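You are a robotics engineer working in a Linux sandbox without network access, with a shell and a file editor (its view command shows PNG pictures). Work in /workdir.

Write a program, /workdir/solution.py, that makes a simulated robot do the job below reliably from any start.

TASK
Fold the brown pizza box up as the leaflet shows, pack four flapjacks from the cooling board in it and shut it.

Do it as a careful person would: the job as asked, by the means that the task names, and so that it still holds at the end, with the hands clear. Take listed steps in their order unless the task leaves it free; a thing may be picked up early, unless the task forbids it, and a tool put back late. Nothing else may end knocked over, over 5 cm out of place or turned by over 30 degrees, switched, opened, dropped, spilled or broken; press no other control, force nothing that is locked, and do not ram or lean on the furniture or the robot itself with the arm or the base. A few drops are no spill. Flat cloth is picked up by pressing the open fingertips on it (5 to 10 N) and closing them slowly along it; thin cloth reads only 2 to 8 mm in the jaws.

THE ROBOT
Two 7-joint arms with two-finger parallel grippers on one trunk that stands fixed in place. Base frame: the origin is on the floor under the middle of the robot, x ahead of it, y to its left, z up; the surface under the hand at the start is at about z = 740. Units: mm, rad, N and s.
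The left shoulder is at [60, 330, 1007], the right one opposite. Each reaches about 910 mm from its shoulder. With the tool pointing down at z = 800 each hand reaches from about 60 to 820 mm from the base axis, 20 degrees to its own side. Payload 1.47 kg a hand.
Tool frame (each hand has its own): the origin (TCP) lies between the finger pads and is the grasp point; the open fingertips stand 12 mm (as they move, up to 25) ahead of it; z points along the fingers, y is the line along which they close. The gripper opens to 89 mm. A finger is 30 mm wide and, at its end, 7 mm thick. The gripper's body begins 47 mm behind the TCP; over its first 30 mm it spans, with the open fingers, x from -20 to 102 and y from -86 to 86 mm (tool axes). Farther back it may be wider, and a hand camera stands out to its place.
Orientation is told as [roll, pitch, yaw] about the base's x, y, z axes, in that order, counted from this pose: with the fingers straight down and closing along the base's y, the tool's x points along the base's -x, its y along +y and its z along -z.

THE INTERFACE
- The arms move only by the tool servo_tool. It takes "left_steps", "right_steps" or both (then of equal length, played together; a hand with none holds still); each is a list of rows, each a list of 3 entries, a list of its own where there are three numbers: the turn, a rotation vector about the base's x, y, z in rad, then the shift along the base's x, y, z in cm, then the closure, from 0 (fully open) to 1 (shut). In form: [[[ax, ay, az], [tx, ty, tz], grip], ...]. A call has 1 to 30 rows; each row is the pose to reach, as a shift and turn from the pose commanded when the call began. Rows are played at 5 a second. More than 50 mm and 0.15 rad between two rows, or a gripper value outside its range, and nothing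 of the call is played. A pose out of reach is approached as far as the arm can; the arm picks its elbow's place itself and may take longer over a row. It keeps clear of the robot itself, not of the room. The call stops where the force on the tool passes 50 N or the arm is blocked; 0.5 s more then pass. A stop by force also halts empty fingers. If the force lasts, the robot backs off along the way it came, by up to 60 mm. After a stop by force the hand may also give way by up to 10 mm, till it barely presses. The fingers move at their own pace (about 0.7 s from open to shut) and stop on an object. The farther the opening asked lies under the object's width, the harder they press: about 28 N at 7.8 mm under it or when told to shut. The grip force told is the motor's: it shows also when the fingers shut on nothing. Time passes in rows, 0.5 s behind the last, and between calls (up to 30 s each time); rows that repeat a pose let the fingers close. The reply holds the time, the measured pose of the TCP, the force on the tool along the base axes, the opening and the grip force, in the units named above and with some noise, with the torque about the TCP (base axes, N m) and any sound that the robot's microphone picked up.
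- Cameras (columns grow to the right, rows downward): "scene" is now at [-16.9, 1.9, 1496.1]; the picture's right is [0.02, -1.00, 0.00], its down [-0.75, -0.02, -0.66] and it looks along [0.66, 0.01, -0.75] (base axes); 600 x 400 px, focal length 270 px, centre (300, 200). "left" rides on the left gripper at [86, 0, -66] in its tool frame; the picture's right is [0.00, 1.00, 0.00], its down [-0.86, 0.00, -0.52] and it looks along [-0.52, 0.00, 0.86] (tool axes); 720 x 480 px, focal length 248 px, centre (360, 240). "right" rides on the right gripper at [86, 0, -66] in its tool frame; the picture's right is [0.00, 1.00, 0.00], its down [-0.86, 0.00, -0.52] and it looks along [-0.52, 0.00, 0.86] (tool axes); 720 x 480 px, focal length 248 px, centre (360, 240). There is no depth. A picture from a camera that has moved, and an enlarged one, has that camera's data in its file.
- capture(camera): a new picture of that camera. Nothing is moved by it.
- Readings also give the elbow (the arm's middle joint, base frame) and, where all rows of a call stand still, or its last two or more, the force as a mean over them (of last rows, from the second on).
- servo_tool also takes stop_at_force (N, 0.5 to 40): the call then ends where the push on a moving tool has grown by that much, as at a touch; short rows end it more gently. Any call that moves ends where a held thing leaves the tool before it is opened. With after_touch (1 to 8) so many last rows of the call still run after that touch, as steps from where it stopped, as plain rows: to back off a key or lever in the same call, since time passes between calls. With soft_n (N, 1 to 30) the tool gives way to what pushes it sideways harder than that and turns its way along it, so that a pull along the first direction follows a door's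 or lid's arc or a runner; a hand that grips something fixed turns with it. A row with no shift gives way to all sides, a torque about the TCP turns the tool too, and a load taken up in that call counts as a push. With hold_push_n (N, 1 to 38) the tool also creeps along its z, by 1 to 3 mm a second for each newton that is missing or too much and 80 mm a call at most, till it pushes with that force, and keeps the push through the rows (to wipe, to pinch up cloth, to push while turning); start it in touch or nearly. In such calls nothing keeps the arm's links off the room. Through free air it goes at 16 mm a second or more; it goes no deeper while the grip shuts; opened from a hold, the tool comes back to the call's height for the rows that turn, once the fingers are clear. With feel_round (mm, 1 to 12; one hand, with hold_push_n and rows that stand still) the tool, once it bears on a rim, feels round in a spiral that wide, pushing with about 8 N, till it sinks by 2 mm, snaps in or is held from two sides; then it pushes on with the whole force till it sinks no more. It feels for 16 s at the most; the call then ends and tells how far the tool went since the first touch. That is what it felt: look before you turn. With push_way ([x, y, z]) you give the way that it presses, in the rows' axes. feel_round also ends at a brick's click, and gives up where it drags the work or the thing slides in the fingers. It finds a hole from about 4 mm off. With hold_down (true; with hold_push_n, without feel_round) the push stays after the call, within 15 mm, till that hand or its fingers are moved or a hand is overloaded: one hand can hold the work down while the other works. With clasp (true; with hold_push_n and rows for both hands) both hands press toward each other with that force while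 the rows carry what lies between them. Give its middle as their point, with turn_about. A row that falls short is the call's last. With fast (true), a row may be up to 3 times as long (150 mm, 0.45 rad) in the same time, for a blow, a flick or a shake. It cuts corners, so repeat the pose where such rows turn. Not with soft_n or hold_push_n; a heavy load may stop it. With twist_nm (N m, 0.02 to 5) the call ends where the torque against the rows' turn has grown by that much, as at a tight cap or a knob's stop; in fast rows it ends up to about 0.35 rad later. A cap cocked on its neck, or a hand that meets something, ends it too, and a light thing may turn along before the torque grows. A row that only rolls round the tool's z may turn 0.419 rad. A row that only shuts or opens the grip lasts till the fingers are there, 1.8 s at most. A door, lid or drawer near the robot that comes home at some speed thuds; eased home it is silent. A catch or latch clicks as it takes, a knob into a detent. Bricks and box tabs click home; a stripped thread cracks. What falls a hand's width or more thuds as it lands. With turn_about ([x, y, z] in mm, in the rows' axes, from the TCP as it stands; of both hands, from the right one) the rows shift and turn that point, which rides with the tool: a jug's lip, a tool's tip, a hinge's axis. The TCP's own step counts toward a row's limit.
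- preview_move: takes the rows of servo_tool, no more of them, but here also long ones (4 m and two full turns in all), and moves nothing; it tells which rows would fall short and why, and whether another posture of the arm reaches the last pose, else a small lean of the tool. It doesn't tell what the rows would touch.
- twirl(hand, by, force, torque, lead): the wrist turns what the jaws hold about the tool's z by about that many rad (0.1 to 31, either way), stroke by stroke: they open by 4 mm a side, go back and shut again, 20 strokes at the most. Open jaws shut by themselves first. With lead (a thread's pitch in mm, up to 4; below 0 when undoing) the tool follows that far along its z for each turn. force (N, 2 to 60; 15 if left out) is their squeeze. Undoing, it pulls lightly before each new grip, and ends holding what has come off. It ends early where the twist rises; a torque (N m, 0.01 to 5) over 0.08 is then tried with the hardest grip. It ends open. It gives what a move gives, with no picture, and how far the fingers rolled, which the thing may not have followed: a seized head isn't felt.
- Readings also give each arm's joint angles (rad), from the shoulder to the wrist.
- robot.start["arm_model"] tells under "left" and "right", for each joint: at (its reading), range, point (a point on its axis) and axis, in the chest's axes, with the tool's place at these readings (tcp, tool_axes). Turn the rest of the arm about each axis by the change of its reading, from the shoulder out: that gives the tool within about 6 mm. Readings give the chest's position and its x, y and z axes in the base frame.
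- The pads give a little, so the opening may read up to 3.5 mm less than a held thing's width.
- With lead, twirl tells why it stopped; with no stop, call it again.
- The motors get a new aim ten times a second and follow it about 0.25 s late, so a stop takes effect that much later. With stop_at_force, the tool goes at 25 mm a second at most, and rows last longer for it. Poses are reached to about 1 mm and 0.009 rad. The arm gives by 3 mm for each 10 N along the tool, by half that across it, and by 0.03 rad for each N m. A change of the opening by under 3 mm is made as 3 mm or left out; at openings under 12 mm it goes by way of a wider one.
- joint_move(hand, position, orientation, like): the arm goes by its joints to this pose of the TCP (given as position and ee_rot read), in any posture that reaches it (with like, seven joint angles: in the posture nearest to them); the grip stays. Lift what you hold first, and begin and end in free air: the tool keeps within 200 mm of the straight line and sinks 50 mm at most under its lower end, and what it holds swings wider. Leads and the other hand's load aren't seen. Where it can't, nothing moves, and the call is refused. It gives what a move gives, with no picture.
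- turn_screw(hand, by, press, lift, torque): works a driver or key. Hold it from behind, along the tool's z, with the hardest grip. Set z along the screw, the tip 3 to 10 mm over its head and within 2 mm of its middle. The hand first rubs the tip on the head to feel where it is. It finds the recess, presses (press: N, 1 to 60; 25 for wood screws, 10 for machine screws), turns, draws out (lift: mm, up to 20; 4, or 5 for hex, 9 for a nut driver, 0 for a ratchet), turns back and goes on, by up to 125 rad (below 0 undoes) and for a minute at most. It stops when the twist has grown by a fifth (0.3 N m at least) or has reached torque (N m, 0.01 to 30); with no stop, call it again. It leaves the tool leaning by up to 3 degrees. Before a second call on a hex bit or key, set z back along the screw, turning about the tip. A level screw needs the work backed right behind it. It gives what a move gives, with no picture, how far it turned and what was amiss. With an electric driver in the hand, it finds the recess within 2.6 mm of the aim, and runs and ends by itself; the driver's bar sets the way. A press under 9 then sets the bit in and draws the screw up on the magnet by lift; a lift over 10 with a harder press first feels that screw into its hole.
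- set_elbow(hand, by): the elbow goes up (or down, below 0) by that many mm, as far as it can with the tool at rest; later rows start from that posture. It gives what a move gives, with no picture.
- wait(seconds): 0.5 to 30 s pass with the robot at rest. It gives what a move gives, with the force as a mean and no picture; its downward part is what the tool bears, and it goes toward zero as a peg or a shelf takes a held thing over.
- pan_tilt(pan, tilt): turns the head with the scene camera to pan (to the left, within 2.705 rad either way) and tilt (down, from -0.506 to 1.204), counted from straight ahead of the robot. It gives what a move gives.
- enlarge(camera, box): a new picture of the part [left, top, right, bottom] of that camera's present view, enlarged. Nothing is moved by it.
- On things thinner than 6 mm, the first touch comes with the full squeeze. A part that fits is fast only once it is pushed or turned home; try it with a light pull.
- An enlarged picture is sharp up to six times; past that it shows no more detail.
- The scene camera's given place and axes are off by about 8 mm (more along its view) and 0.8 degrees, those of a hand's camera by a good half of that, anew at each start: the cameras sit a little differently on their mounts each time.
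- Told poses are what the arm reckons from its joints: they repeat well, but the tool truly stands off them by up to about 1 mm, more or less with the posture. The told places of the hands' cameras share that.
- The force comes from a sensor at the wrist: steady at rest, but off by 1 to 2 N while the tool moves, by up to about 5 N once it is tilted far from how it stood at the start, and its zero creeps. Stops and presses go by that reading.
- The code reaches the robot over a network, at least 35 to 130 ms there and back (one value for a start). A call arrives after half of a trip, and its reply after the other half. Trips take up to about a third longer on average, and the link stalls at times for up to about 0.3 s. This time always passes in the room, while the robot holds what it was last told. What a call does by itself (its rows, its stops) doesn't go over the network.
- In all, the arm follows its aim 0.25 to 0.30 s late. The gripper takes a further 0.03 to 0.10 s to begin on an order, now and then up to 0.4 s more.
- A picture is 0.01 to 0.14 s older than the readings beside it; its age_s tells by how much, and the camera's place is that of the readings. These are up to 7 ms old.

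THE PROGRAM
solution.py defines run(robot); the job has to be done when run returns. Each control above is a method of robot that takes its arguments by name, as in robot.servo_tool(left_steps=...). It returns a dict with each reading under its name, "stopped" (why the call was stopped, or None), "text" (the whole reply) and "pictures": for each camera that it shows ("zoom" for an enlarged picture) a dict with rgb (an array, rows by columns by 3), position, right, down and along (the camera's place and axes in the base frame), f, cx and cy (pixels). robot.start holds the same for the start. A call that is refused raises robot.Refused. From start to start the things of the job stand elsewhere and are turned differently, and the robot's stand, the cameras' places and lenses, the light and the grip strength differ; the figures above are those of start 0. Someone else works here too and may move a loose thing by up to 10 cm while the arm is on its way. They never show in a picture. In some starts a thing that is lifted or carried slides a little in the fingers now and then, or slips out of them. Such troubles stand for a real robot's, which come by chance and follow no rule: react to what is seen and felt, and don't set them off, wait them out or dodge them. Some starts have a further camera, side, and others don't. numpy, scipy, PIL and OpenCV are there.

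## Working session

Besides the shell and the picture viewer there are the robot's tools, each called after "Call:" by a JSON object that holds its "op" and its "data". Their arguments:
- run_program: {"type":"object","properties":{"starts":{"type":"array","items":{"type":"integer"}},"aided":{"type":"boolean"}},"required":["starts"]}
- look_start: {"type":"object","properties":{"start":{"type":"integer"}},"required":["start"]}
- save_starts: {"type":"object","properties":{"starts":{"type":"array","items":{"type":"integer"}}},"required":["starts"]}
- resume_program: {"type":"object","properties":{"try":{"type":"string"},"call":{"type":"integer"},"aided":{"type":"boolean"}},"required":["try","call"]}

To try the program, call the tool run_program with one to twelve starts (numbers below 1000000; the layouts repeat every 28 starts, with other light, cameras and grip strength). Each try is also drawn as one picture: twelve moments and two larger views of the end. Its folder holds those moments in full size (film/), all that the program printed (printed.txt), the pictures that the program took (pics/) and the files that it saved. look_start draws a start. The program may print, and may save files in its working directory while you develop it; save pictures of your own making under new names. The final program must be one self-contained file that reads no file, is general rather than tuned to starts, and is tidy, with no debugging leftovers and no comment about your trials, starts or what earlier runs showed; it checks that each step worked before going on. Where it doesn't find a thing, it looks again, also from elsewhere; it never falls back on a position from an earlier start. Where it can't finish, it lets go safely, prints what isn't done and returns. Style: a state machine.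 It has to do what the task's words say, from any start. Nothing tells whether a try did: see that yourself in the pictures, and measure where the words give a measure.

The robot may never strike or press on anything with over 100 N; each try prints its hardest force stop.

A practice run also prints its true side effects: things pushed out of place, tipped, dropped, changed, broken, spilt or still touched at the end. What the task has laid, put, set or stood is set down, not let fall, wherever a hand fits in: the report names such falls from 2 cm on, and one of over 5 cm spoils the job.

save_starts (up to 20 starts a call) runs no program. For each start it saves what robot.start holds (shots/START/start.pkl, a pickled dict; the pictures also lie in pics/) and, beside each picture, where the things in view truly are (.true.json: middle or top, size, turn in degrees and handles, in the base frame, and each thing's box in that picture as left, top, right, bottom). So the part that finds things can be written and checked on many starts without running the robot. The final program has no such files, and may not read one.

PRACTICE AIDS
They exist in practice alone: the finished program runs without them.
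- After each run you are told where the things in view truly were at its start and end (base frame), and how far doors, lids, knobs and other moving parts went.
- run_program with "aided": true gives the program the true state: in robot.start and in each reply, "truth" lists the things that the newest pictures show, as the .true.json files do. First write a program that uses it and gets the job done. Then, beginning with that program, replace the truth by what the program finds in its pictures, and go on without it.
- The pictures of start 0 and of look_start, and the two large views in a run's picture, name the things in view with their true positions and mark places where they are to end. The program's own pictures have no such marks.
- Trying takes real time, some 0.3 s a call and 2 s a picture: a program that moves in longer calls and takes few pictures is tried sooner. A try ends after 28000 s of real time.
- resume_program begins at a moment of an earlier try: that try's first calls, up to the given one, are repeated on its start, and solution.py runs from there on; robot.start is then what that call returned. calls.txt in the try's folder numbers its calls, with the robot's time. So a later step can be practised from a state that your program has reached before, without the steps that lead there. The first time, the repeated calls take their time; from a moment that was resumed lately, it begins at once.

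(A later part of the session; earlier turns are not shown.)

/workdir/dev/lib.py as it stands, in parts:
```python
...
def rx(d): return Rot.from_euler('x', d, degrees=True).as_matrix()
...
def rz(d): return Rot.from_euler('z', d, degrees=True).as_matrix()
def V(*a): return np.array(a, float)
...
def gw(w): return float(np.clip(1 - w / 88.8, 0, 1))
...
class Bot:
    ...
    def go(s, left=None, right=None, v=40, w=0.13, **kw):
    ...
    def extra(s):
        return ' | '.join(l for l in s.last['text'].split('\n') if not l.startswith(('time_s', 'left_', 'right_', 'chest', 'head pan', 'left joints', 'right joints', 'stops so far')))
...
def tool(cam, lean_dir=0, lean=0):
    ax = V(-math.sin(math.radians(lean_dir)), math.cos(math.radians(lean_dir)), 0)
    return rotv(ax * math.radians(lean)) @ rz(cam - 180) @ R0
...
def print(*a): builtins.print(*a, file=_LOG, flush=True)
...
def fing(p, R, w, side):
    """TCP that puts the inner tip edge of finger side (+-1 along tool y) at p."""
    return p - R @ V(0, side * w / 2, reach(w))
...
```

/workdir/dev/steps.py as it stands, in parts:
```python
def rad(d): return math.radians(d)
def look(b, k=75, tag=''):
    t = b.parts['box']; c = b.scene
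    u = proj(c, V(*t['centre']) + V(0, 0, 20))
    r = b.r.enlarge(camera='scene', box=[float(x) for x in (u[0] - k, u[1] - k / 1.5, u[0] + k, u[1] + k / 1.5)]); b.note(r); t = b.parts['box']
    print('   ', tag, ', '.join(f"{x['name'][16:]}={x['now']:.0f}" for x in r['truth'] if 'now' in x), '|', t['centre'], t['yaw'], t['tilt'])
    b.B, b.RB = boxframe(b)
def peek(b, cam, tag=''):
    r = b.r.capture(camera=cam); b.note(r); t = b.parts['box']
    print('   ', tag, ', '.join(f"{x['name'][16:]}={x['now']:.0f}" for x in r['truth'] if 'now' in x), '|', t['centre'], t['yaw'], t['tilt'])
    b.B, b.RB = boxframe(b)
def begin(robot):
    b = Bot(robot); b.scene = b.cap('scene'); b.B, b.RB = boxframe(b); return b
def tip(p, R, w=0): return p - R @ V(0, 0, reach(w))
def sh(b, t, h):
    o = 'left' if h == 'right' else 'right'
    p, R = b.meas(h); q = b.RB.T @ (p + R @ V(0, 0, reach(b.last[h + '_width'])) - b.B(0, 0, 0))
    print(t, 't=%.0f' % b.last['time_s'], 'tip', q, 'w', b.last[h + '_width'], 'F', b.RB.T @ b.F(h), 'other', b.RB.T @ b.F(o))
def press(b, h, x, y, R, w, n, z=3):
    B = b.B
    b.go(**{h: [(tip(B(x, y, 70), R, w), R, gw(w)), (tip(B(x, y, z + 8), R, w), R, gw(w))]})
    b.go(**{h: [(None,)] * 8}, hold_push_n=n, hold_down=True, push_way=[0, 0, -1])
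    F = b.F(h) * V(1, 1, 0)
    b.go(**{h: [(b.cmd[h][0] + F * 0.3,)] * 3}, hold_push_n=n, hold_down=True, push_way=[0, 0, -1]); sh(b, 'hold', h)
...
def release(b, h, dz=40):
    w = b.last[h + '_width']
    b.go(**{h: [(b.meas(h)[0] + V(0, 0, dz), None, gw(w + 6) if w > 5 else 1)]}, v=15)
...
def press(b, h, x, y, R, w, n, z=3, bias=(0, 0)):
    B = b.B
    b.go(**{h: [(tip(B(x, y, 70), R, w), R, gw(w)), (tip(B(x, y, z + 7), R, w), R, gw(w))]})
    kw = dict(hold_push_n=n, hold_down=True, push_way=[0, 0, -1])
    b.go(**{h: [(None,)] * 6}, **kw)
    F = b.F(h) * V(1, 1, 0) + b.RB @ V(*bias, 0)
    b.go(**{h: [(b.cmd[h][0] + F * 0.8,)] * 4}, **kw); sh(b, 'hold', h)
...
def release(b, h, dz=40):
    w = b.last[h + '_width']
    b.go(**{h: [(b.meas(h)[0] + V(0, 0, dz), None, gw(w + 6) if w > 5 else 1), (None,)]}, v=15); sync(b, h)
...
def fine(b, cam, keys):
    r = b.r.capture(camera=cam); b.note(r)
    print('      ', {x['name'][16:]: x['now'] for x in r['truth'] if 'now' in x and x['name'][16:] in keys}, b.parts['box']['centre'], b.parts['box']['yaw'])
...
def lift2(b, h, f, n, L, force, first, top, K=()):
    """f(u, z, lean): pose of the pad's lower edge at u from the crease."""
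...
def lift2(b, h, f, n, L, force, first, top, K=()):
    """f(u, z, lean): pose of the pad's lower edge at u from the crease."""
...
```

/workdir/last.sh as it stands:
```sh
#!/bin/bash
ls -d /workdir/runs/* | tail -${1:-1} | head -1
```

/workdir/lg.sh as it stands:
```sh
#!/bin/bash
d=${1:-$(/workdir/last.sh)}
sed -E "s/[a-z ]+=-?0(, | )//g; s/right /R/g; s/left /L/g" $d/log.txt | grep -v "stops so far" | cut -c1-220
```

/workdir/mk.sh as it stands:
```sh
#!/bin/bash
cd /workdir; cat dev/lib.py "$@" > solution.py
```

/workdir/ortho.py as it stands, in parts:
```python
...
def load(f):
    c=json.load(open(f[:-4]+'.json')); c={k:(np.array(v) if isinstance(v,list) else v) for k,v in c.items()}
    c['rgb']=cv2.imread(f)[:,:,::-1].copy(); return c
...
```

View /workdir/pics/m.png

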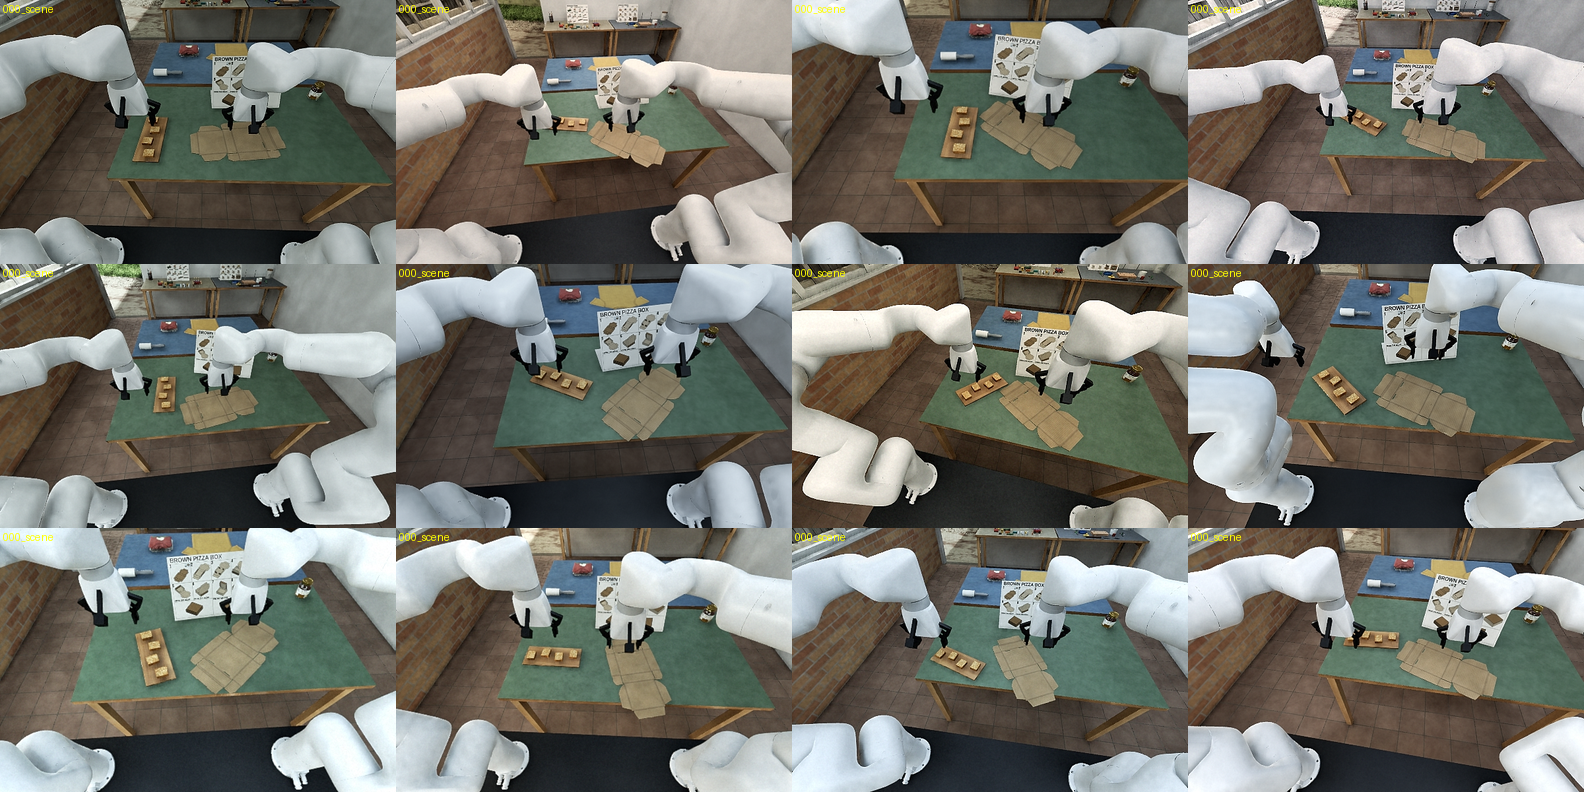

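```bash
cd /workdir; python3 - <<'E'
import json,glob
N={}
for f in glob.glob('shots/*/pics/*.true.json'):
    for t in json.load(open(f))['things']:
        N[t['name']]=t
for n,t in N.items(): print(json.dumps(t))
E
```

```text
{"name": "brown pizza box", "centre": [607.0, -231.0, 741.0], "size": [163.0, 153.0, 3.0], "yaw": 143.0, "tilt": 0, "foot_top_z": [740.0, 743.0], "box": [74, 206, 193, 312]}
{"name": "flapjack", "centre": [785.0, 136.0, 759.0], "size": [52.0, 42.0, 18.0], "yaw": 165.0, "tilt": 0, "foot_top_z": [750.0, 768.0], "box": [335, 327, 361, 352]}
{"name": "brown pizza box inside", "top": [606.0, -232.0, 743.0], "size": [136.0, 116.0], "yaw": 143.0}
{"name": "brown pizza box right back ear", "centre": [463.0, -248.0, 741.0], "handles": [[454.0, -266.0, 741.0]], "moves": "turns", "axis": [-0.8, 0.6, 0.0], "pivot": [479.0, -225.0, 741.0], "now": 0.0, "shut_open": [90.0, 0.0], "box": [45, 166, 94, 206]}
{"name": "brown pizza box right side", "centre": [523.0, -167.0, 741.0], "moves": "turns", "axis": [0.6, 0.8, 0.0], "pivot": [542.0, -182.0, 741.0], "now": 0.0, "shut_open": [90.0, 0.0], "box": [90, 182, 201, 256]}
{"name": "brown pizza box back wall", "centre": [547.0, -311.0, 741.0], "moves": "turns", "axis": [-0.8, 0.6, 0.0], "pivot": [562.0, -292.0, 741.0], "now": -0.0, "shut_open": [90.0, 0.0], "box": [41, 188, 88, 275]}
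{"name": "brown pizza box right lid wing", "centre": [412.0, -333.0, 741.0], "handles": [[394.0, -334.0, 741.0]], "moves": "turns", "axis": [0.6, 0.8, 0.0], "pivot": [428.0, -342.0, 741.0], "now": 0.0, "shut_open": [90.0, 0.0], "box": [0, 142, 44, 188]}
{"name": "brown pizza box lid", "centre": [490.0, -388.0, 741.0], "moves": "turns", "axis": [-0.8, 0.6, 0.0], "pivot": [533.0, -330.0, 741.0], "now": -0.0, "shut_open": [90.0, 0.0], "box": [0, 168, 48, 261]}
{"name": "brown pizza box right front ear", "centre": [585.0, -85.0, 741.0], "handles": [[602.0, -70.0, 741.0]], "moves": "turns", "axis": [0.8, -0.6, 0.0], "pivot": [566.0, -108.0, 741.0], "now": -0.0, "shut_open": [90.0, 0.0], "box": [191, 237, 234, 271]}
{"name": "brown pizza box left back ear", "centre": [632.0, -374.0, 741.0], "handles": [[612.0, -385.0, 741.0]], "moves": "turns", "axis": [-0.8, 0.6, 0.0], "pivot": [649.0, -353.0, 741.0], "now": 0.0, "shut_open": [90.0, 0.0], "box": [37, 262, 76, 292]}
{"name": "brown pizza box front wall", "centre": [668.0, -150.0, 741.0], "moves": "turns", "axis": [0.8, -0.6, 0.0], "pivot": [653.0, -169.0, 741.0], "now": -0.0, "shut_open": [90.0, 0.0], "box": [166, 256, 221, 322]}
{"name": "brown pizza box left side", "centre": [729.0, -164.0, 741.0], "moves": "turns", "axis": [-0.36, -0.93, 0.0], "pivot": [706.0, -156.0, 741.0], "now": -0.0, "shut_open": [90.0, 0.0], "box": [142, 298, 216, 329]}
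{"name": "brown pizza box wall top", "centre": [684.0, -128.0, 741.0], "moves": "turns", "axis": [0.8, -0.6, 0.0], "pivot": [682.0, -131.0, 741.0], "now": -0.0, "shut_open": [90.0, 0.0], "box": [192, 271, 224, 322]}
{"name": "cooling board", "centre": [568.0, 268.0, 745.0], "size": [130.0, 310.0, 10.0], "yaw": 178.0, "tilt": 0, "foot_top_z": [740.0, 750.0], "box": [303, 206, 480, 271]}
{"name": "brown pizza box left lid wing", "centre": [593.0, -339.0, 741.0], "handles": [[597.0, -356.0, 741.0]], "moves": "turns", "axis": [-0.64, -0.77, 0.0], "pivot": [581.0, -325.0, 741.0], "now": 0.0, "shut_open": [90.0, 0.0], "box": [39, 226, 116, 266]}
{"name": "brown pizza box lid flap", "centre": [435.0, -460.0, 741.0], "handles": [[428.0, -470.0, 741.0]], "moves": "turns", "axis": [-0.8, 0.6, 0.0], "pivot": [447.0, -445.0, 741.0], "now": 0.0, "shut_open": [90.0, 0.0]}
{"name": "brown pizza box inner wall", "centre": [591.0, -28.0, 741.0], "handles": [[591.0, -12.0, 741.0]], "moves": "turns", "axis": [1.0, -0.05, 0.0], "pivot": [589.0, -51.0, 741.0], "now": 0.0, "shut_open": [90.0, 0.0], "box": [143, 190, 211, 283]}
{"name": "brown pizza box left front ear", "centre": [665.0, -283.0, 741.0], "handles": [[664.0, -258.0, 741.0]], "moves": "turns", "axis": [0.93, -0.37, 0.0], "pivot": [655.0, -310.0, 741.0], "now": -0.0, "shut_open": [90.0, 0.0], "box": [49, 277, 98, 303]}
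```

```bash
cd /workdir
cat >> dev/steps.py <<'E'
def shift_box(b, centre, yaw):
    R = tool(180); q = V(0, -73, 30)
    b.go(left=[(tip(b.B(0, -73, 90), b.RB @ R), b.RB @ R, gw(45)), (tip(b.B(*q), b.RB @ R),)])
    b.go(left=[(None, None, 1)] * 4); sh(b, 'pinch', 'left')
    R1 = rz(yaw)
    b.go(left=[(tip(V(*centre, 740) + R1 @ q, R1 @ R), R1 @ R)], v=25, w=0.08)
    b.go(left=[(None, None, gw(45))] * 3 + [(b.cmd['left'][0] + V(0, 0, 70),)]); look(b)
def tab(b, O, out, cam, L, K, peak=178):
    """O point on the crease, out: azimuth of the outward direction in the box frame."""
    B, RB = b.B, b.RB; W = 88.8
    d = V(math.cos(rad(out)), math.sin(rad(out)), 0); n = RB @ d
    sd = np.sign(tool(cam, out, 3)[:, 1] @ d)
    def f(u, z, lam=3, w=W):
        R = RB @ tool(cam, out, lam); return fing(B(*(V(*O, 0) + d * u + V(0, 0, z))), R, w, sd), R, gw(w)
    z0 = lift2(b, 'right', f, n, L, 13, 44, 58, K)
    peek(b, 'right'); B, RB = b.B, b.RB
    def arc(th, r=31, w=0):
        t = rad(th); return f(r * math.cos(t) + 1.5 * math.sin(t), z0 + 1.5 + r * math.sin(t) - 1.5 * math.cos(t), 3, w)
    b.go(right=[f(12, z0 + 27, 10), f(1.5, z0 + 29)], v=8)
    b.go(right=[f(22, z0 + 50), f(22, z0 + 50, 3, 0), (None,), (None,), f(22, z0 + 28, 3, 0)], v=15); fine(b, 'right', K)
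    b.go(right=[f(1.5, z0 + 28, 3, 0)] + [arc(t, r) for t, r in ((105, 30), (120, 28), (135, 26), (150, 24), (165, 23), (peak, 23))] + [(None,)] * 25, v=8); sh(b, 'over', 'right'); fine(b, 'right', K)
    b.go(right=[arc(150, 26), arc(120, 32), arc(95, 35), arc(80, 38), f(10, 75, 3, 0)], v=15); fine(b, 'right', K)
E
cat > dev/e15.py <<'E'
def run(robot):
    b = begin(robot)
    b.go(right=[(b.B(60, 200, 200), b.RB @ tool(90), 0)]); look(b)
    shift_box(b, (520, -40), 180)
    Rl = b.RB @ tool(-90, -90, 20)
    b.go(left=[(b.B(0, 0, 150), Rl, gw(50))])
    b.go(left=[(b.B(-15, 140, 150), Rl, gw(50))])
    press(b, 'left', -15, 152, Rl, 50, 37, bias=(4, 0)); peek(b, 'right')
    tab(b, (77.3, 230), 0, 90, 39.7, ('right lid wing', 'lid', 'back wall')); look(b)
    release(b, 'left')
    press(b, 'left', 15, 152, Rl, 50, 37, bias=(-4, 0)); peek(b, 'right')
    tab(b, (-77.3, 230), 180, 90, 39.7, ('left lid wing', 'lid', 'back wall')); look(b)
    release(b, 'left', 60); look(b)
E
./mk.sh dev/steps.py dev/e15.py
```

```text
(no output)
```

Call:
{"op": "resume_program", "data": {"try": "041_start6", "call": 114, "aided": true}}

```text
start 6: the program ran to its end; ended at 278 s after 59 calls; force stops 0; side effects: none; picture: runs/042_start6/film.png
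truly, at the start (base frame, mm): brown pizza box middle [524.0, -147.0, 741.0], turned -168.0 degrees; flapjack middle [707.0, 121.0, 759.0], turned -85.0 degrees; brown pizza box inside top [524.0, -149.0, 743.0], turned -168.0 degrees; flapjack middle [553.0, 125.0, 759.0], turned -89.0 degrees; flapjack middle [630.0, 147.0, 759.0], turned -95.0 degrees; flapjack middle [784.0, 143.0, 759.0], turned -93.0 degrees; brown pizza box right side middle [421.0, -168.0, 741.0], turned to -0.0 degrees (shut 90.0, open 0.0); brown pizza box right front ear middle [400.0, -68.0, 741.0], turned to -0.0 degrees (shut 90.0, open 0.0); brown pizza box right back ear middle [441.0, -266.0, 741.0], turned to 0.0 degrees (shut 90.0, open 0.0); brown pizza box front wall middle [504.0, -48.0, 741.0], turned to -0.0 degrees (shut 90.0, open 0.0); brown pizza box wall top middle [498.0, -21.0, 741.0], turned to -0.0 degrees (shut 90.0, open 0.0); brown pizza box back wall middle [544.0, -246.0, 741.0], turned to -0.0 degrees (shut 90.0, open 0.0); brown pizza box inner wall middle [493.0, 5.0, 741.0], turned to 0.0 degrees (shut 90.0, open 0.0); brown pizza box left side middle [628.0, -126.0, 741.0], turned to -0.0 degrees (shut 90.0, open 0.0); brown pizza box left front ear middle [607.0, -25.0, 741.0], turned to -0.0 degrees (shut 90.0, open 0.0); brown pizza box right lid wing middle [471.0, -361.0, 741.0], turned to 0.0 degrees (shut 90.0, open 0.0)
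truly, at the end (base frame, mm): brown pizza box middle [519.0, -30.0, 742.0], turned -178.0 degrees; brown pizza box inside top [519.0, -32.0, 743.0], turned -178.0 degrees; flapjack middle [553.0, 125.0, 759.0], turned -89.0 degrees; flapjack middle [630.0, 147.0, 759.0], turned -95.0 degrees; brown pizza box lid middle [525.0, -226.0, 741.0], turned to 0.0 degrees (shut 90.0, open 0.0); brown pizza box back wall middle [522.0, -131.0, 742.0], turned to -0.0 degrees (shut 90.0, open 0.0); brown pizza box right back ear middle [466.0, -109.0, 766.0], turned to 81.0 degrees (shut 90.0, open 0.0); brown pizza box left lid wing middle [616.0, -226.0, 753.0], turned to 40.6 degrees (shut 90.0, open 0.0); brown pizza box right lid wing middle [434.0, -232.0, 753.0], turned to 38.9 degrees (shut 90.0, open 0.0); brown pizza box left back ear middle [577.0, -106.0, 766.0], turned to 79.9 degrees (shut 90.0, open 0.0); brown pizza box lid flap middle [528.0, -317.0, 742.0], turned to 0.0 degrees (shut 90.0, open 0.0); brown pizza box right side middle [437.0, -33.0, 766.0], turned to 89.0 degrees (shut 90.0, open 0.0); brown pizza box left side middle [601.0, -27.0, 766.0], turned to 89.0 degrees (shut 90.0, open 0.0); brown pizza box inner wall middle [516.0, 40.0, 766.0], turned to 93.9 degrees (shut 90.0, open 0.0); brown pizza box wall top middle [516.0, 44.0, 790.0], turned to 85.2 degrees (shut 90.0, open 0.0); brown pizza box front wall middle [516.0, 47.0, 766.0], turned to 89.4 degrees (shut 90.0, open 0.0)
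truly, parts that move: brown pizza box right side turns from 90 (shut) to 0 (open) degrees: -0 at the start, -0 to 89 on the way, 89 at the end; brown pizza box right front ear turns from 90 (shut) to 0 (open) degrees: -0 at the start, -0 to 89.6 on the way, 89.6 at the end; brown pizza box right back ear turns from 90 (shut) to 0 (open) degrees: 0 at the start, 0 to 81.5 on the way, 81 at the end; brown pizza box front wall turns from 90 (shut) to 0 (open) degrees: -0 at the start, -0 to 90.1 on the way, 89.4 at the end; brown pizza box wall top turns from 90 (shut) to 0 (open) degrees: -0 at the start, -0 to 86.9 on the way, 85.2 at the end; brown pizza box back wall turns from 90 (shut) to 0 (open) degrees: -0 at the start, -0.7 to 0.1 on the way, -0 at the end; brown pizza box inner wall turns from 90 (shut) to 0 (open) degrees: 0 at the start, 0 to 110 on the way, 93.9 at the end; brown pizza box left side turns from 90 (shut) to 0 (open) degrees: -0 at the start, -0 to 89 on the way, 89 at the end
```

```bash
cd /workdir; ./lg.sh
```

```text
     wall top=87, inner wall=92, front wall=89, Rfront ear=90, Lfront ear=90, Rside=89, Lside=89, Rback ear=81, Lback ear=80,| [524.0, -133.0, 742.0] -167.0 0
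pinch t=199 tip [  0.2 -73.5  29.8] w 9.5 F [0.3 0.2 0. ] other [0.  0.1 0.1]
     wall top=85, inner wall=94, front wall=89, Lfront ear=90, Lside=89, Rside=89, Lback ear=80, Rback ear=81,| [520.0, -39.0, 742.0] -180.0 0
hold t=212 tip [-15.8 154.2   7.6] w 53.7 F [ 2.8 -1.2 35.4] other [-0.1  0.2  0.1]
Lback ear=80, Rback ear=81,Lside=89, Rside=89, inner wall=94 | [522.0, -42.0, 742.0] -180.0 0
preload u=29.3 F=11.8 t=218 tip [ 68.9 229.9   1.8] w 89.1 F [11.6  0.8  1.1] other [ 2.4 -0.4 36.1]
first t=221 tip [ 61.1 230.3  18.6] w 89.1 F [14.   3.6  1.9] other [ 0.8  0.5 35.4]
       {'Rlid wing': 25.5, 'back wall': -0.1, 'lid': 0.1} [523.0, -42.0, 742.0] -179.0
set t=224 tip [ 76.3 230.6   4.5] w 88.4 F [-0.1 -0.1  0.2] other [ 1.4 -0.  36.2]
       {'Rlid wing': 7.6, 'back wall': -0.1, 'lid': 0.1} [523.0, -42.0, 742.0] -179.0
top t=226 tip [ 56.8 230.5  34.9] w 89.1 F [13.5  2.8  5.9] other [ 0.5  0.6 35.2]
       {'Rlid wing': 41.2, 'back wall': -0.1, 'lid': 0.1} [523.0, -42.0, 742.0] -179.0
     Rlid wing=41,Lback ear=80, Rback ear=81,Lside=89, Rside=89, inner wall=94 | [523.0, -42.0, 742.0] -179.0 0
       {'back wall': -0.1, 'Rlid wing': 38.9, 'lid': 0.1} [523.0, -41.0, 742.0] -178.0
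over t=239 tip [ 53.4 230.6   4.5] w 0.0 F [-0.1  0.2 -0.1] other [ 0.4 -0.6 35.8]
       {'Rlid wing': 38.9, 'back wall': -0.1, 'lid': 0.1} [523.0, -41.0, 742.0] -178.0
       {'back wall': -0.1, 'lid': 0.1, 'Rlid wing': 38.9} [523.0, -41.0, 742.0] -178.0
Lback ear=80, Rlid wing=39, Rback ear=81,Lside=89, Rside=89, inner wall=94 | [523.0, -41.0, 742.0] -178.0 0
sync L[ -7.1   8.7 -34.7]
hold t=248 tip [ 13.  154.9   7.7] w 53.7 F [ 6.2 -2.7 36.2] other [-0.2  0.3 -0.1]
Rback ear=81, Rlid wing=39, Lback ear=80,Rside=89, Lside=89, inner wall=94 | [520.0, -37.0, 742.0] -177.0 0
preload u=29.3 F=12.8 t=254 tip [-68.3 231.7   6.1] w 89.1 F [-12.5  -0.   -0.4] other [ 6.5 -3.  36.5]
first t=256 tip [-60.3 231.7  25.4] w 89.1 F [-10.8   0.9   2.4] other [ 6.6 -2.8 36.3]
       {'Llid wing': 37.2, 'lid': 0.1, 'back wall': -0.1} [521.0, -38.0, 742.0] -178.0
set t=259 tip [-77.3 230.3   3.2] w 88.4 F [ 0.   0.2 -0.1] other [ 6.5 -2.7 35.9]
       {'Llid wing': 15.3, 'lid': 0.1, 'back wall': -0.1} [521.0, -38.0, 742.0] -178.0
top t=261 tip [-52.5 230.1  37.9] w 88.7 F [-4.2 -0.2 -1.4] other [ 6.7 -2.9 36.2]
       {'Llid wing': 55.0, 'lid': 0.1, 'back wall': -0.1} [521.0, -38.0, 742.0] -178.0
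     Llid wing=55,Rback ear=81, Rlid wing=39,Lback ear=80, Rside=89, Lside=89, inner wall=94 | [521.0, -38.0, 742.0] -178.0 0
       {'Llid wing': 40.6, 'lid': 0.1, 'back wall': -0.1} [521.0, -38.0, 742.0] -178.0
over t=274 tip [-53.7 230.4   3. ] w 0.0 F [-0.2  0.3  0.1] other [ 6.6 -2.6 36. ]
       {'Llid wing': 40.6, 'lid': 0.1, 'back wall': -0.1} [521.0, -38.0, 742.0] -178.0
       {'lid': 0.1, 'back wall': -0.1, 'Llid wing': 40.6} [521.0, -38.0, 742.0] -178.0
Rback ear=81, Llid wing=41, Rlid wing=39, Lback ear=80,Rside=89, Lside=89, inner wall=94 | [521.0, -38.0, 742.0] -178.0 0
sync L[ -4.6   8.5 -30.9]
Rback ear=81, Llid wing=41, Rlid wing=39, Lback ear=80,Rside=89, Lside=89, inner wall=94 | [519.0, -30.0, 742.0] -178.0 0
```

```bash
cd /workdir; tail -2 runs/042_start6/calls.txt; cat >> dev/steps.py <<'E'
def frame(b, O, out, cam):
    d = V(math.cos(rad(out)), math.sin(rad(out)), 0)
    sd = np.sign(tool(cam, out, 3)[:, 1] @ d)
    def f(u, z, lam=3, w=88.8):
        R = b.RB @ tool(cam, out, lam); return fing(b.B(*(V(*O, 0) + d * u + V(0, 0, z))), R, w, sd), R, gw(w)
    return f, b.RB @ d
def flatten(b, O, out, cam, K, peak=178):
    f0, n = frame(b, O, out, cam)
    f = lambda u, z, lam=3: f0(u + 7, z, lam, 0)
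    def arc(th, r, lam=3):
        t = rad(th); return f(r * math.cos(t) + 1.5 * math.sin(t), 1.5 + r * math.sin(t) - 1.5 * math.cos(t), lam)
    b.go(right=[f(50, 70, 25), f(48, 12, 25)])
    b.go(right=[arc(30, 27, 25), arc(50, 27, 25), arc(70, 27, 18), arc(90, 27, 8)], v=10); fine(b, 'right', K)
    b.go(right=[arc(t, r) for t, r in ((105, 28), (120, 28), (135, 26), (150, 24), (165, 23), (peak, 23))] + [(None,)] * 25, v=8); sh(b, 'over', 'right'); fine(b, 'right', K)
    b.go(right=[arc(150, 26), arc(120, 32), arc(95, 35), arc(80, 38), f(10, 75)], v=15); fine(b, 'right', K)
def crack(b, O, out, cam, L, K):
    f, n = frame(b, O, out, cam)
    z0 = lift2(b, 'right', f, n, L, 13, 44, 58, K)
    b.go(right=[f(12, z0 + 27, 10), f(1.5, z0 + 29), (None,)], v=8); fine(b, 'right', K)
    b.go(right=[f(25, z0 + 35), f(45, z0 + 40), f(45, z0 + 70)], v=15); fine(b, 'right', K)
E
cat > dev/e15.py <<'E'
def run(robot):
    b = begin(robot)
    Rl = b.RB @ tool(-90, -90, 20)
    press(b, 'left', 0, 152, Rl, 50, 30); peek(b, 'right')
    flatten(b, (-77.3, 222), 180, 90, ('left lid wing', 'lid', 'back wall')); look(b)
    flatten(b, (77.3, 222), 0, 90, ('right lid wing', 'lid', 'back wall')); look(b)
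    release(b, 'left', 60); look(b)
    b.go(right=[(b.B(0, 330, 160), b.RB @ tool(180), 0)])
    press(b, 'left', 20, 170, b.RB @ tool(-90, -90, 25), 0, 37, bias=(0, 4)); peek(b, 'right')
    K = ('lid flap', 'lid', 'back wall')
    crack(b, (-25, 267.7), 90, 180, 39.8, K); look(b)
    flatten(b, (0, 267.7), 90, 180, K); look(b)
    release(b, 'left', 60); look(b)
E
./mk.sh dev/steps.py dev/e15.py
```

```text
172 278.1 s servo_tool
173 278.2 s enlarge
```

Call:
{"op": "resume_program", "data": {"try": "042_start6", "call": 173, "aided": true}}

```text
start 6: the program ran to its end; ended at 285 s after 6 calls; force stops 0; side effects: bake box lid is still touched; picture: runs/043_start6/film.png
truly, at the start (base frame, mm): brown pizza box middle [524.0, -147.0, 741.0], turned -168.0 degrees; flapjack middle [707.0, 121.0, 759.0], turned -85.0 degrees; brown pizza box inside top [524.0, -149.0, 743.0], turned -168.0 degrees; flapjack middle [553.0, 125.0, 759.0], turned -89.0 degrees; flapjack middle [630.0, 147.0, 759.0], turned -95.0 degrees; flapjack middle [784.0, 143.0, 759.0], turned -93.0 degrees; brown pizza box right side middle [421.0, -168.0, 741.0], turned to -0.0 degrees (shut 90.0, open 0.0); brown pizza box right front ear middle [400.0, -68.0, 741.0], turned to -0.0 degrees (shut 90.0, open 0.0); brown pizza box right back ear middle [441.0, -266.0, 741.0], turned to 0.0 degrees (shut 90.0, open 0.0); brown pizza box front wall middle [504.0, -48.0, 741.0], turned to -0.0 degrees (shut 90.0, open 0.0); brown pizza box wall top middle [498.0, -21.0, 741.0], turned to -0.0 degrees (shut 90.0, open 0.0); brown pizza box back wall middle [544.0, -246.0, 741.0], turned to -0.0 degrees (shut 90.0, open 0.0); brown pizza box inner wall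 middle [493.0, 5.0, 741.0], turned to 0.0 degrees (shut 90.0, open 0.0); brown pizza box left side middle [628.0, -126.0, 741.0], turned to -0.0 degrees (shut 90.0, open 0.0); brown pizza box left front ear middle [607.0, -25.0, 741.0], turned to -0.0 degrees (shut 90.0, open 0.0); brown pizza box right lid wing middle [471.0, -361.0, 741.0], turned to 0.0 degrees (shut 90.0, open 0.0)
truly, at the end (base frame, mm): brown pizza box middle [520.0, -32.0, 742.0], turned -178.0 degrees; brown pizza box inside top [520.0, -34.0, 743.0], turned -178.0 degrees; flapjack middle [553.0, 125.0, 759.0], turned -89.0 degrees; flapjack middle [630.0, 147.0, 759.0], turned -95.0 degrees; brown pizza box back wall middle [524.0, -133.0, 741.0], turned to -0.1 degrees (shut 90.0, open 0.0); brown pizza box lid middle [527.0, -228.0, 741.0], turned to 0.1 degrees (shut 90.0, open 0.0); brown pizza box left back ear middle [578.0, -108.0, 766.0], turned to 79.9 degrees (shut 90.0, open 0.0); brown pizza box right back ear middle [468.0, -112.0, 766.0], turned to 81.0 degrees (shut 90.0, open 0.0); brown pizza box left lid wing middle [618.0, -228.0, 753.0], turned to 40.6 degrees (shut 90.0, open 0.0); brown pizza box right lid wing middle [436.0, -235.0, 753.0], turned to 38.9 degrees (shut 90.0, open 0.0); brown pizza box lid flap middle [531.0, -319.0, 742.0], turned to 0.0 degrees (shut 90.0, open 0.0); brown pizza box left side middle [602.0, -29.0, 766.0], turned to 89.0 degrees (shut 90.0, open 0.0); brown pizza box right side middle [438.0, -35.0, 766.0], turned to 89.0 degrees (shut 90.0, open 0.0); brown pizza box inner wall middle [517.0, 38.0, 766.0], turned to 93.9 degrees (shut 90.0, open 0.0); brown pizza box wall top middle [517.0, 41.0, 790.0], turned to 85.2 degrees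 (shut 90.0, open 0.0); brown pizza box front wall middle [517.0, 45.0, 766.0], turned to 89.4 degrees (shut 90.0, open 0.0)
truly, parts that move: brown pizza box right side turns from 90 (shut) to 0 (open) degrees: -0 at the start, -0 to 89 on the way, 89 at the end; brown pizza box right front ear turns from 90 (shut) to 0 (open) degrees: -0 at the start, -0 to -0 on the way, -0 at the end; brown pizza box right back ear turns from 90 (shut) to 0 (open) degrees: 0 at the start, 0 to 81.1 on the way, 81 at the end; brown pizza box front wall turns from 90 (shut) to 0 (open) degrees: -0 at the start, -0 to 89.5 on the way, 89.4 at the end; brown pizza box wall top turns from 90 (shut) to 0 (open) degrees: -0 at the start, -0 to 86.9 on the way, 85.2 at the end; brown pizza box back wall turns from 90 (shut) to 0 (open) degrees: -0 at the start, -0.2 to 0.1 on the way, -0.1 at the end; brown pizza box inner wall turns from 90 (shut) to 0 (open) degrees: 0 at the start, 0 to 93.9 on the way, 93.9 at the end; brown pizza box left side turns from 90 (shut) to 0 (open) degrees: -0 at the start, -0 to 89 on the way, 89 at the end
```

```bash
cd /workdir; ./lg.sh; tail -1 $(./last.sh)/calls.txt
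```

```text
hold t=284 tip [ -1.3 154.7   7.7] w 52.7 F [ 3.7 -0.8 29.1] other [-0.1  0.5 -0.1]
Lback ear=80, Rback ear=81, Llid wing=41, Rlid wing=39,Lside=89, Rside=89, inner wall=94, wall top=85, front wall=89 | [520.0, -32.0, 742.0] -178.0 0
  off R[ 668.6 -251.8  834.7] [ 670.3 -248.9  774.2] Rhand out of reach, approached as far as the arm can: row 3 (row 3: the arm is stretched; short by 5.0 mm and 0.035 rad)
179 285.0 s servo_tool
```

```bash
cd /workdir; cat >> dev/steps.py <<'E'
def flatten(b, O, out, cam, K, peak=178, lean=8):
    f0, n = frame(b, O, out, cam)
    f = lambda u, z, lam=3: f0(u + 7, z, lam, 0)
    def arc(th, r, lam=3):
        t = rad(th); return f(r * math.cos(t) + 1.5 * math.sin(t), 1.5 + r * math.sin(t) - 1.5 * math.cos(t), lam)
    b.go(right=[f(46, 70, lean), f(44, 18, lean)])
    b.go(right=[f(30, 20, lean), f(15, 26, lean), arc(90, 27, 5)], v=10); fine(b, 'right', K)
    b.go(right=[arc(t, r) for t, r in ((105, 28), (120, 28), (135, 26), (150, 24), (165, 23), (peak, 23))] + [(None,)] * 25, v=8); sh(b, 'over', 'right'); fine(b, 'right', K)
    b.go(right=[arc(150, 26), arc(120, 32), arc(95, 35), arc(80, 38), f(10, 75)], v=15); fine(b, 'right', K)
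E
./mk.sh dev/steps.py dev/e15.py
```

```text
(no output)
```

Call:
{"op": "resume_program", "data": {"try": "042_start6", "call": 173, "aided": true}}

```text
start 6: the program ran to its end; ended at 355 s after 55 calls; force stops 0; side effects: none; picture: runs/044_start6/film.png
truly, at the start (base frame, mm): brown pizza box middle [524.0, -147.0, 741.0], turned -168.0 degrees; flapjack middle [707.0, 121.0, 759.0], turned -85.0 degrees; brown pizza box inside top [524.0, -149.0, 743.0], turned -168.0 degrees; flapjack middle [553.0, 125.0, 759.0], turned -89.0 degrees; flapjack middle [630.0, 147.0, 759.0], turned -95.0 degrees; flapjack middle [784.0, 143.0, 759.0], turned -93.0 degrees; brown pizza box right side middle [421.0, -168.0, 741.0], turned to -0.0 degrees (shut 90.0, open 0.0); brown pizza box right front ear middle [400.0, -68.0, 741.0], turned to -0.0 degrees (shut 90.0, open 0.0); brown pizza box right back ear middle [441.0, -266.0, 741.0], turned to 0.0 degrees (shut 90.0, open 0.0); brown pizza box front wall middle [504.0, -48.0, 741.0], turned to -0.0 degrees (shut 90.0, open 0.0); brown pizza box wall top middle [498.0, -21.0, 741.0], turned to -0.0 degrees (shut 90.0, open 0.0); brown pizza box back wall middle [544.0, -246.0, 741.0], turned to -0.0 degrees (shut 90.0, open 0.0); brown pizza box inner wall middle [493.0, 5.0, 741.0], turned to 0.0 degrees (shut 90.0, open 0.0); brown pizza box left side middle [628.0, -126.0, 741.0], turned to -0.0 degrees (shut 90.0, open 0.0); brown pizza box left front ear middle [607.0, -25.0, 741.0], turned to -0.0 degrees (shut 90.0, open 0.0); brown pizza box right lid wing middle [471.0, -361.0, 741.0], turned to 0.0 degrees (shut 90.0, open 0.0)
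truly, at the end (base frame, mm): brown pizza box middle [516.0, -24.0, 742.0], turned -177.0 degrees; brown pizza box inside top [516.0, -25.0, 743.0], turned -177.0 degrees; flapjack middle [553.0, 125.0, 759.0], turned -89.0 degrees; flapjack middle [630.0, 147.0, 759.0], turned -95.0 degrees; brown pizza box lid middle [525.0, -220.0, 741.0], turned to -0.0 degrees (shut 90.0, open 0.0); brown pizza box right lid wing middle [450.0, -226.0, 760.0], turned to 94.3 degrees (shut 90.0, open 0.0); brown pizza box back wall middle [521.0, -124.0, 742.0], turned to -0.0 degrees (shut 90.0, open 0.0); brown pizza box lid flap middle [529.0, -288.0, 761.0], turned to 99.4 degrees (shut 90.0, open 0.0); brown pizza box right back ear middle [464.0, -104.0, 766.0], turned to 81.0 degrees (shut 90.0, open 0.0); brown pizza box left lid wing middle [601.0, -219.0, 760.0], turned to 95.6 degrees (shut 90.0, open 0.0); brown pizza box left back ear middle [575.0, -99.0, 766.0], turned to 79.9 degrees (shut 90.0, open 0.0); brown pizza box right side middle [434.0, -28.0, 766.0], turned to 89.0 degrees (shut 90.0, open 0.0); brown pizza box left side middle [598.0, -20.0, 766.0], turned to 89.0 degrees (shut 90.0, open 0.0); brown pizza box inner wall middle [512.0, 46.0, 766.0], turned to 93.9 degrees (shut 90.0, open 0.0); brown pizza box wall top middle [512.0, 50.0, 790.0], turned to 85.2 degrees (shut 90.0, open 0.0); brown pizza box front wall middle [512.0, 53.0, 766.0], turned to 89.4 degrees (shut 90.0, open 0.0)
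truly, parts that move: brown pizza box right side turns from 90 (shut) to 0 (open) degrees: -0 at the start, -0 to 89 on the way, 89 at the end; brown pizza box right front ear turns from 90 (shut) to 0 (open) degrees: -0 at the start, -0 to -0 on the way, -0 at the end; brown pizza box right back ear turns from 90 (shut) to 0 (open) degrees: 0 at the start, 0 to 81 on the way, 81 at the end; brown pizza box front wall turns from 90 (shut) to 0 (open) degrees: -0 at the start, -0 to 89.4 on the way, 89.4 at the end; brown pizza box wall top turns from 90 (shut) to 0 (open) degrees: -0 at the start, -0 to 85.2 on the way, 85.2 at the end; brown pizza box back wall turns from 90 (shut) to 0 (open) degrees: -0 at the start, -0.1 to -0 on the way, -0 at the end; brown pizza box inner wall turns from 90 (shut) to 0 (open) degrees: 0 at the start, 0 to 93.9 on the way, 93.9 at the end; brown pizza box left side turns from 90 (shut) to 0 (open) degrees: -0 at the start, -0 to 89 on the way, 89 at the end
```

```bash
cd /workdir; ./lg.sh; tail -1 $(./last.sh)/calls.txt
```

```text
hold t=283 tip [ -0.8 154.    7.6] w 52.7 F [ 3.8 -1.4 29.6] other [-0.1  0.4 -0.1]
Lback ear=80, Rback ear=81, Llid wing=41, Rlid wing=39,Lside=89, Rside=89, inner wall=94, wall top=85, front wall=89 | [520.0, -31.0, 742.0] -178.0 0
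       {'Llid wing': 82.1, 'back wall': -0.1, 'lid': 0.1} [520.0, -31.0, 742.0] -178.0
over t=294 tip [-62.5 221.6   7.2] w 0.0 F [-1.6 -0.2  4.3] other [ 3.5 -1.4 29.3]
       {'Llid wing': 163.5, 'back wall': -0.1, 'lid': 0.1} [520.0, -31.0, 742.0] -178.0
       {'back wall': -0.1, 'lid': 0.1, 'Llid wing': 95.6} [520.0, -31.0, 742.0] -178.0
Llid wing=96, Lback ear=80, Rback ear=81, Rlid wing=39,Lside=89, Rside=89, inner wall=94, wall top=85, front wall=89 | [520.0, -31.0, 742.0] -178.0 0
       {'Rlid wing': 81.7, 'back wall': -0.1, 'lid': 0.1} [522.0, -30.0, 742.0] -177.0
over t=309 tip [ 59.2 221.1   6.9] w 0.0 F [-0.7 -0.4  6.5] other [ 1.3 -1.9 29. ]
       {'Rlid wing': 161.2, 'back wall': -0.1, 'lid': 0.1} [522.0, -30.0, 742.0] -177.0
       {'back wall': -0.1, 'lid': 0.1, 'Rlid wing': 94.3} [522.0, -30.0, 742.0] -177.0
Rback ear=81, Rlid wing=94, Lback ear=80, Llid wing=96,Rside=89, Lside=89, inner wall=94, wall top=85 | [522.0, -30.0, 742.0] -177.0 0
sync L[ -4.9   6.4 -26.4]
Rlid wing=94, Rback ear=81, Lback ear=80, Llid wing=96,Rside=89, Lside=89, inner wall=94, wall top=85 | [518.0, -26.0, 742.0] -177.0 0
hold t=322 tip [ 16.4 173.8   8.8] w 0.0 F [ 2.  -3.8 36. ] other [-0.2  0.4  0. ]
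Rlid wing=94, Rback ear=81, Llid wing=96, Lback ear=80,Rside=89, Lside=89, inner wall=94, wall top=85, front wall=89 | [521.0, -30.0, 742.0] -176.0 0
preload u=29.4 F=11.8 t=329 tip [-25.5 262.5   3.6] w 89.1 F [-1.4 12.1 -0.3] other [ 2.8 -4.7 37.8]
first t=331 tip [-25.9 255.   23.4] w 89.1 F [ 1.5 14.5  5.6] other [ 2.5 -4.8 37.5]
       {'lid flap': 34.8, 'lid': 0.1, 'back wall': -0.1} [521.0, -30.0, 742.0] -176.0
set t=333 tip [-25.  268.6   3.7] w 88.7 F [-0.3  0.3  0.1] other [ 2.6 -4.7 37.7]
       {'lid flap': 13.2, 'lid': 0.1, 'back wall': -0.1} [521.0, -30.0, 742.0] -176.0
top t=336 tip [-25.5 244.3  38.9] w 88.7 F [-0.5  4.9  1.8] other [ 2.6 -4.8 37.4]
       {'lid': 0.1, 'lid flap': 58.8, 'back wall': -0.1} [521.0, -30.0, 742.0] -176.0
       {'lid': 0.1, 'lid flap': 86.4, 'back wall': -0.1} [521.0, -30.0, 742.0] -176.0
       {'lid': 0.1, 'back wall': -0.1, 'lid flap': 43.1} [521.0, -30.0, 742.0] -176.0
Rlid wing=94, lid flap=43, Rback ear=81, Llid wing=96, Lback ear=80, Rside=89, Lside=89, inner wall=94, wall top=85, front wall=89 | [521.0, -30.0, 742.0] -176.0 0
       {'lid flap': 92.1, 'lid': 0.1, 'back wall': -0.1} [521.0, -30.0, 742.0] -176.0
over t=350 tip [ -1.2 251.5   5.9] w 0.0 F [-0.4  0.1  3.7] other [ 2.6 -4.5 37.4]
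       {'lid flap': 169.1, 'lid': 0.1, 'back wall': -0.1} [521.0, -30.0, 742.0] -176.0
       {'lid': 0.1, 'back wall': -0.1, 'lid flap': 99.4} [521.0, -30.0, 742.0] -176.0
Rlid wing=94, lid flap=99, Rback ear=81, Llid wing=96, Lback ear=80, Rside=89, Lside=89, inner wall=94, wall top=85, front wall=89 | [521.0, -30.0, 742.0] -176.0 0
sync L[ -9.2   6.8 -32.4]
Rlid wing=94,lid flap=99, Rback ear=81, Llid wing=96, Lback ear=80, Rside=89, Lside=89, inner wall=94, wall top=85, front wall=89 | [516.0, -24.0, 742.0] -177.0 0
228 355.2 s enlarge
```

```bash
cd /workdir; cat >> dev/steps.py <<'E'
def raise_lid(b):
    B, RB = b.B, b.RB
    R = tool(90, 90, 40); O = V(0, 76.5, 1.5); q = V(76, 205, 14)
    def f(a, w, back=0):
        Q = rx(a); return tip(B(*(O + Q @ (q - O))), RB @ Q @ R) - RB @ Q @ R[:, 2] * back, RB @ Q @ R, gw(w)
    R = tool(-90, 90, 40)
    b.go(right=[f(0, 30, 90)], w=0.14); b.go(right=[f(0, 30)], v=20)
    b.go(right=[f(0, 0)] * 4); sh(b, 'pinch', 'right'); look(b)
    for A in ((10, 20, 30), (45, 60), (75, 90)):
        b.go(right=[f(a, 0) for a in A] + [(None,)], v=15, w=0.08); sh(b, A[-1], 'right'); print(b.extra()); look(b)
    b.go(right=[(None,)] * 15)
    b.go(right=[f(a, 0) for a in (75, 55)] + [f(55, 30)] * 3 + [f(55, 30, 70)], v=20, w=0.1); look(b)
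def lidpt(a, phi, r, n=0):
    a, t = rad(a), rad(a + phi)
    return V(76.5 + 48.1 * math.cos(a) + r * math.cos(t) + n * math.sin(t), 1.5 + 48.1 * math.sin(a) + r * math.sin(t) - n * math.cos(t))
E
cat > dev/e16.py <<'E'
def run(robot):
    b = begin(robot)
    b.go(left=[(b.B(0, 100, 150), b.RB @ tool(-90, -90, 25), 1), (b.B(0, -20, 150),)])
    press(b, 'left', -20, -20, b.RB @ tool(-90, -90, 25), 0, 20); look(b)
    B, RB = b.B, b.RB
    R = tool(180, 90, 0); O = V(0, 76.5, 1.5); q = V(0, 264.5, 20)
    def f(a, w, back=0):
        Q = rx(a); R1 = RB @ Q @ rx(9) @ R; return tip(B(*(O + Q @ (q - O))), R1) - R1[:, 2] * back, R1, gw(w)
    b.go(right=[f(0, 30, 70)], w=0.14); b.go(right=[f(0, 30)], v=20)
    b.go(right=[f(0, 0)] * 4); sh(b, 'pinch', 'right'); look(b)
    for A in ((10, 20), (30, 40)):
        b.go(right=[f(a, 0) for a in A] + [(None,)], v=15, w=0.08); sh(b, A[-1], 'right'); print(b.extra()); look(b)
    b.go(right=[f(a, 0) for a in (30, 20)] + [f(20, 30)] * 3 + [f(20, 30, 60)], v=20, w=0.1); look(b)
    def g(a, phi, lam, r=125, n=8):
        R1 = RB @ tool(180, 90, lam); P = lidpt(a, phi, r, n); return tip(B(0, *P), R1), R1, 1
    b.go(right=[(tip(B(0, 320, 130), RB @ R), RB @ tool(180, 90, 30), 1), g(20, 0, 60, 190, 25), g(15, 0, 65, 125, 15)]); look(b)
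    for A in ((30, 50), (70, 90)):
        b.go(right=[g(a, 0, 60) for a in A] + [(None,)], v=20); sh(b, A[-1], 'right'); print(b.extra()); look(b)
    b.go(right=[g(90, a, 45) for a in (15, 30)] + [(None,)] * 10, v=20); sh(b, 'lid30', 'right'); print(b.extra()); look(b)
    b.go(right=[g(90, 15, 45), g(90, 0, 45), g(70, 0, 50), g(50, 0, 55)], v=30); look(b)
    release(b, 'left', 70); look(b)
E
./mk.sh dev/steps.py dev/e16.py
```

```text
(no output)
```

Call:
{"op": "resume_program", "data": {"try": "044_start6", "call": 228, "aided": true}}

```text
start 6: the program ran to its end; ended at 392 s after 28 calls; force stops 0; side effects: none; picture: runs/045_start6/film.png
truly, at the start (base frame, mm): brown pizza box middle [524.0, -147.0, 741.0], turned -168.0 degrees; flapjack middle [707.0, 121.0, 759.0], turned -85.0 degrees; brown pizza box inside top [524.0, -149.0, 743.0], turned -168.0 degrees; flapjack middle [553.0, 125.0, 759.0], turned -89.0 degrees; flapjack middle [630.0, 147.0, 759.0], turned -95.0 degrees; flapjack middle [784.0, 143.0, 759.0], turned -93.0 degrees; brown pizza box right side middle [421.0, -168.0, 741.0], turned to -0.0 degrees (shut 90.0, open 0.0); brown pizza box right front ear middle [400.0, -68.0, 741.0], turned to -0.0 degrees (shut 90.0, open 0.0); brown pizza box right back ear middle [441.0, -266.0, 741.0], turned to 0.0 degrees (shut 90.0, open 0.0); brown pizza box front wall middle [504.0, -48.0, 741.0], turned to -0.0 degrees (shut 90.0, open 0.0); brown pizza box wall top middle [498.0, -21.0, 741.0], turned to -0.0 degrees (shut 90.0, open 0.0); brown pizza box back wall middle [544.0, -246.0, 741.0], turned to -0.0 degrees (shut 90.0, open 0.0); brown pizza box inner wall middle [493.0, 5.0, 741.0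], turned to 0.0 degrees (shut 90.0, open 0.0); brown pizza box left side middle [628.0, -126.0, 741.0], turned to -0.0 degrees (shut 90.0, open 0.0); brown pizza box left front ear middle [607.0, -25.0, 741.0], turned to -0.0 degrees (shut 90.0, open 0.0); brown pizza box right lid wing middle [471.0, -361.0, 741.0], turned to 0.0 degrees (shut 90.0, open 0.0)
truly, at the end (base frame, mm): brown pizza box middle [513.0, -23.0, 741.0], turned -177.0 degrees; flapjack middle [707.0, 121.0, 759.0], turned -85.0 degrees; brown pizza box inside top [513.0, -24.0, 743.0], turned -177.0 degrees; flapjack middle [553.0, 125.0, 759.0], turned -89.0 degrees; flapjack middle [630.0, 147.0, 759.0], turned -95.0 degrees; brown pizza box wall top middle [509.0, 51.0, 790.0], turned to 85.2 degrees (shut 90.0, open 0.0); brown pizza box inner wall middle [509.0, 47.0, 766.0], turned to 94.0 degrees (shut 90.0, open 0.0); brown pizza box front wall middle [509.0, 54.0, 766.0], turned to 89.4 degrees (shut 90.0, open 0.0); brown pizza box left front ear middle [562.0, 54.0, 766.0], turned to 89.8 degrees (shut 90.0, open 0.0); brown pizza box left side middle [595.0, -18.0, 766.0], turned to 88.9 degrees (shut 90.0, open 0.0); brown pizza box lid flap middle [529.0, -283.0, 781.0], turned to 99.4 degrees (shut 90.0, open 0.0); brown pizza box right side middle [431.0, -28.0, 766.0], turned to 88.9 degrees (shut 90.0, open 0.0); brown pizza box lid middle [525.0, -218.0, 754.0], turned to 3.2 degrees (shut 90.0, open 0.0); brown pizza box left back ear middle [573.0, -97.0, 766.0], turned to 80.1 degrees (shut 90.0, open 0.0); brown pizza box left lid wing middle [600.0, -214.0, 772.0], turned to 95.6 degrees (shut 90.0, open 0.0); brown pizza box right lid wing middle [449.0, -223.0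, 772.0], turned to 94.3 degrees (shut 90.0, open 0.0)
truly, parts that move: brown pizza box right side turns from 90 (shut) to 0 (open) degrees: -0 at the start, -0 to 89 on the way, 88.9 at the end; brown pizza box right front ear turns from 90 (shut) to 0 (open) degrees: -0 at the start, -0 to -0 on the way, -0 at the end; brown pizza box right back ear turns from 90 (shut) to 0 (open) degrees: 0 at the start, 0 to 81.5 on the way, 81.5 at the end; brown pizza box front wall turns from 90 (shut) to 0 (open) degrees: -0 at the start, -0 to 89.4 on the way, 89.4 at the end; brown pizza box wall top turns from 90 (shut) to 0 (open) degrees: -0 at the start, -0 to 85.2 on the way, 85.2 at the end; brown pizza box back wall turns from 90 (shut) to 0 (open) degrees: -0 at the start, -0.1 to 25.3 on the way, 3.9 at the end; brown pizza box inner wall turns from 90 (shut) to 0 (open) degrees: 0 at the start, 0 to 94 on the way, 94 at the end; brown pizza box left side turns from 90 (shut) to 0 (open) degrees: -0 at the start, -0 to 89 on the way, 88.9 at the end
```

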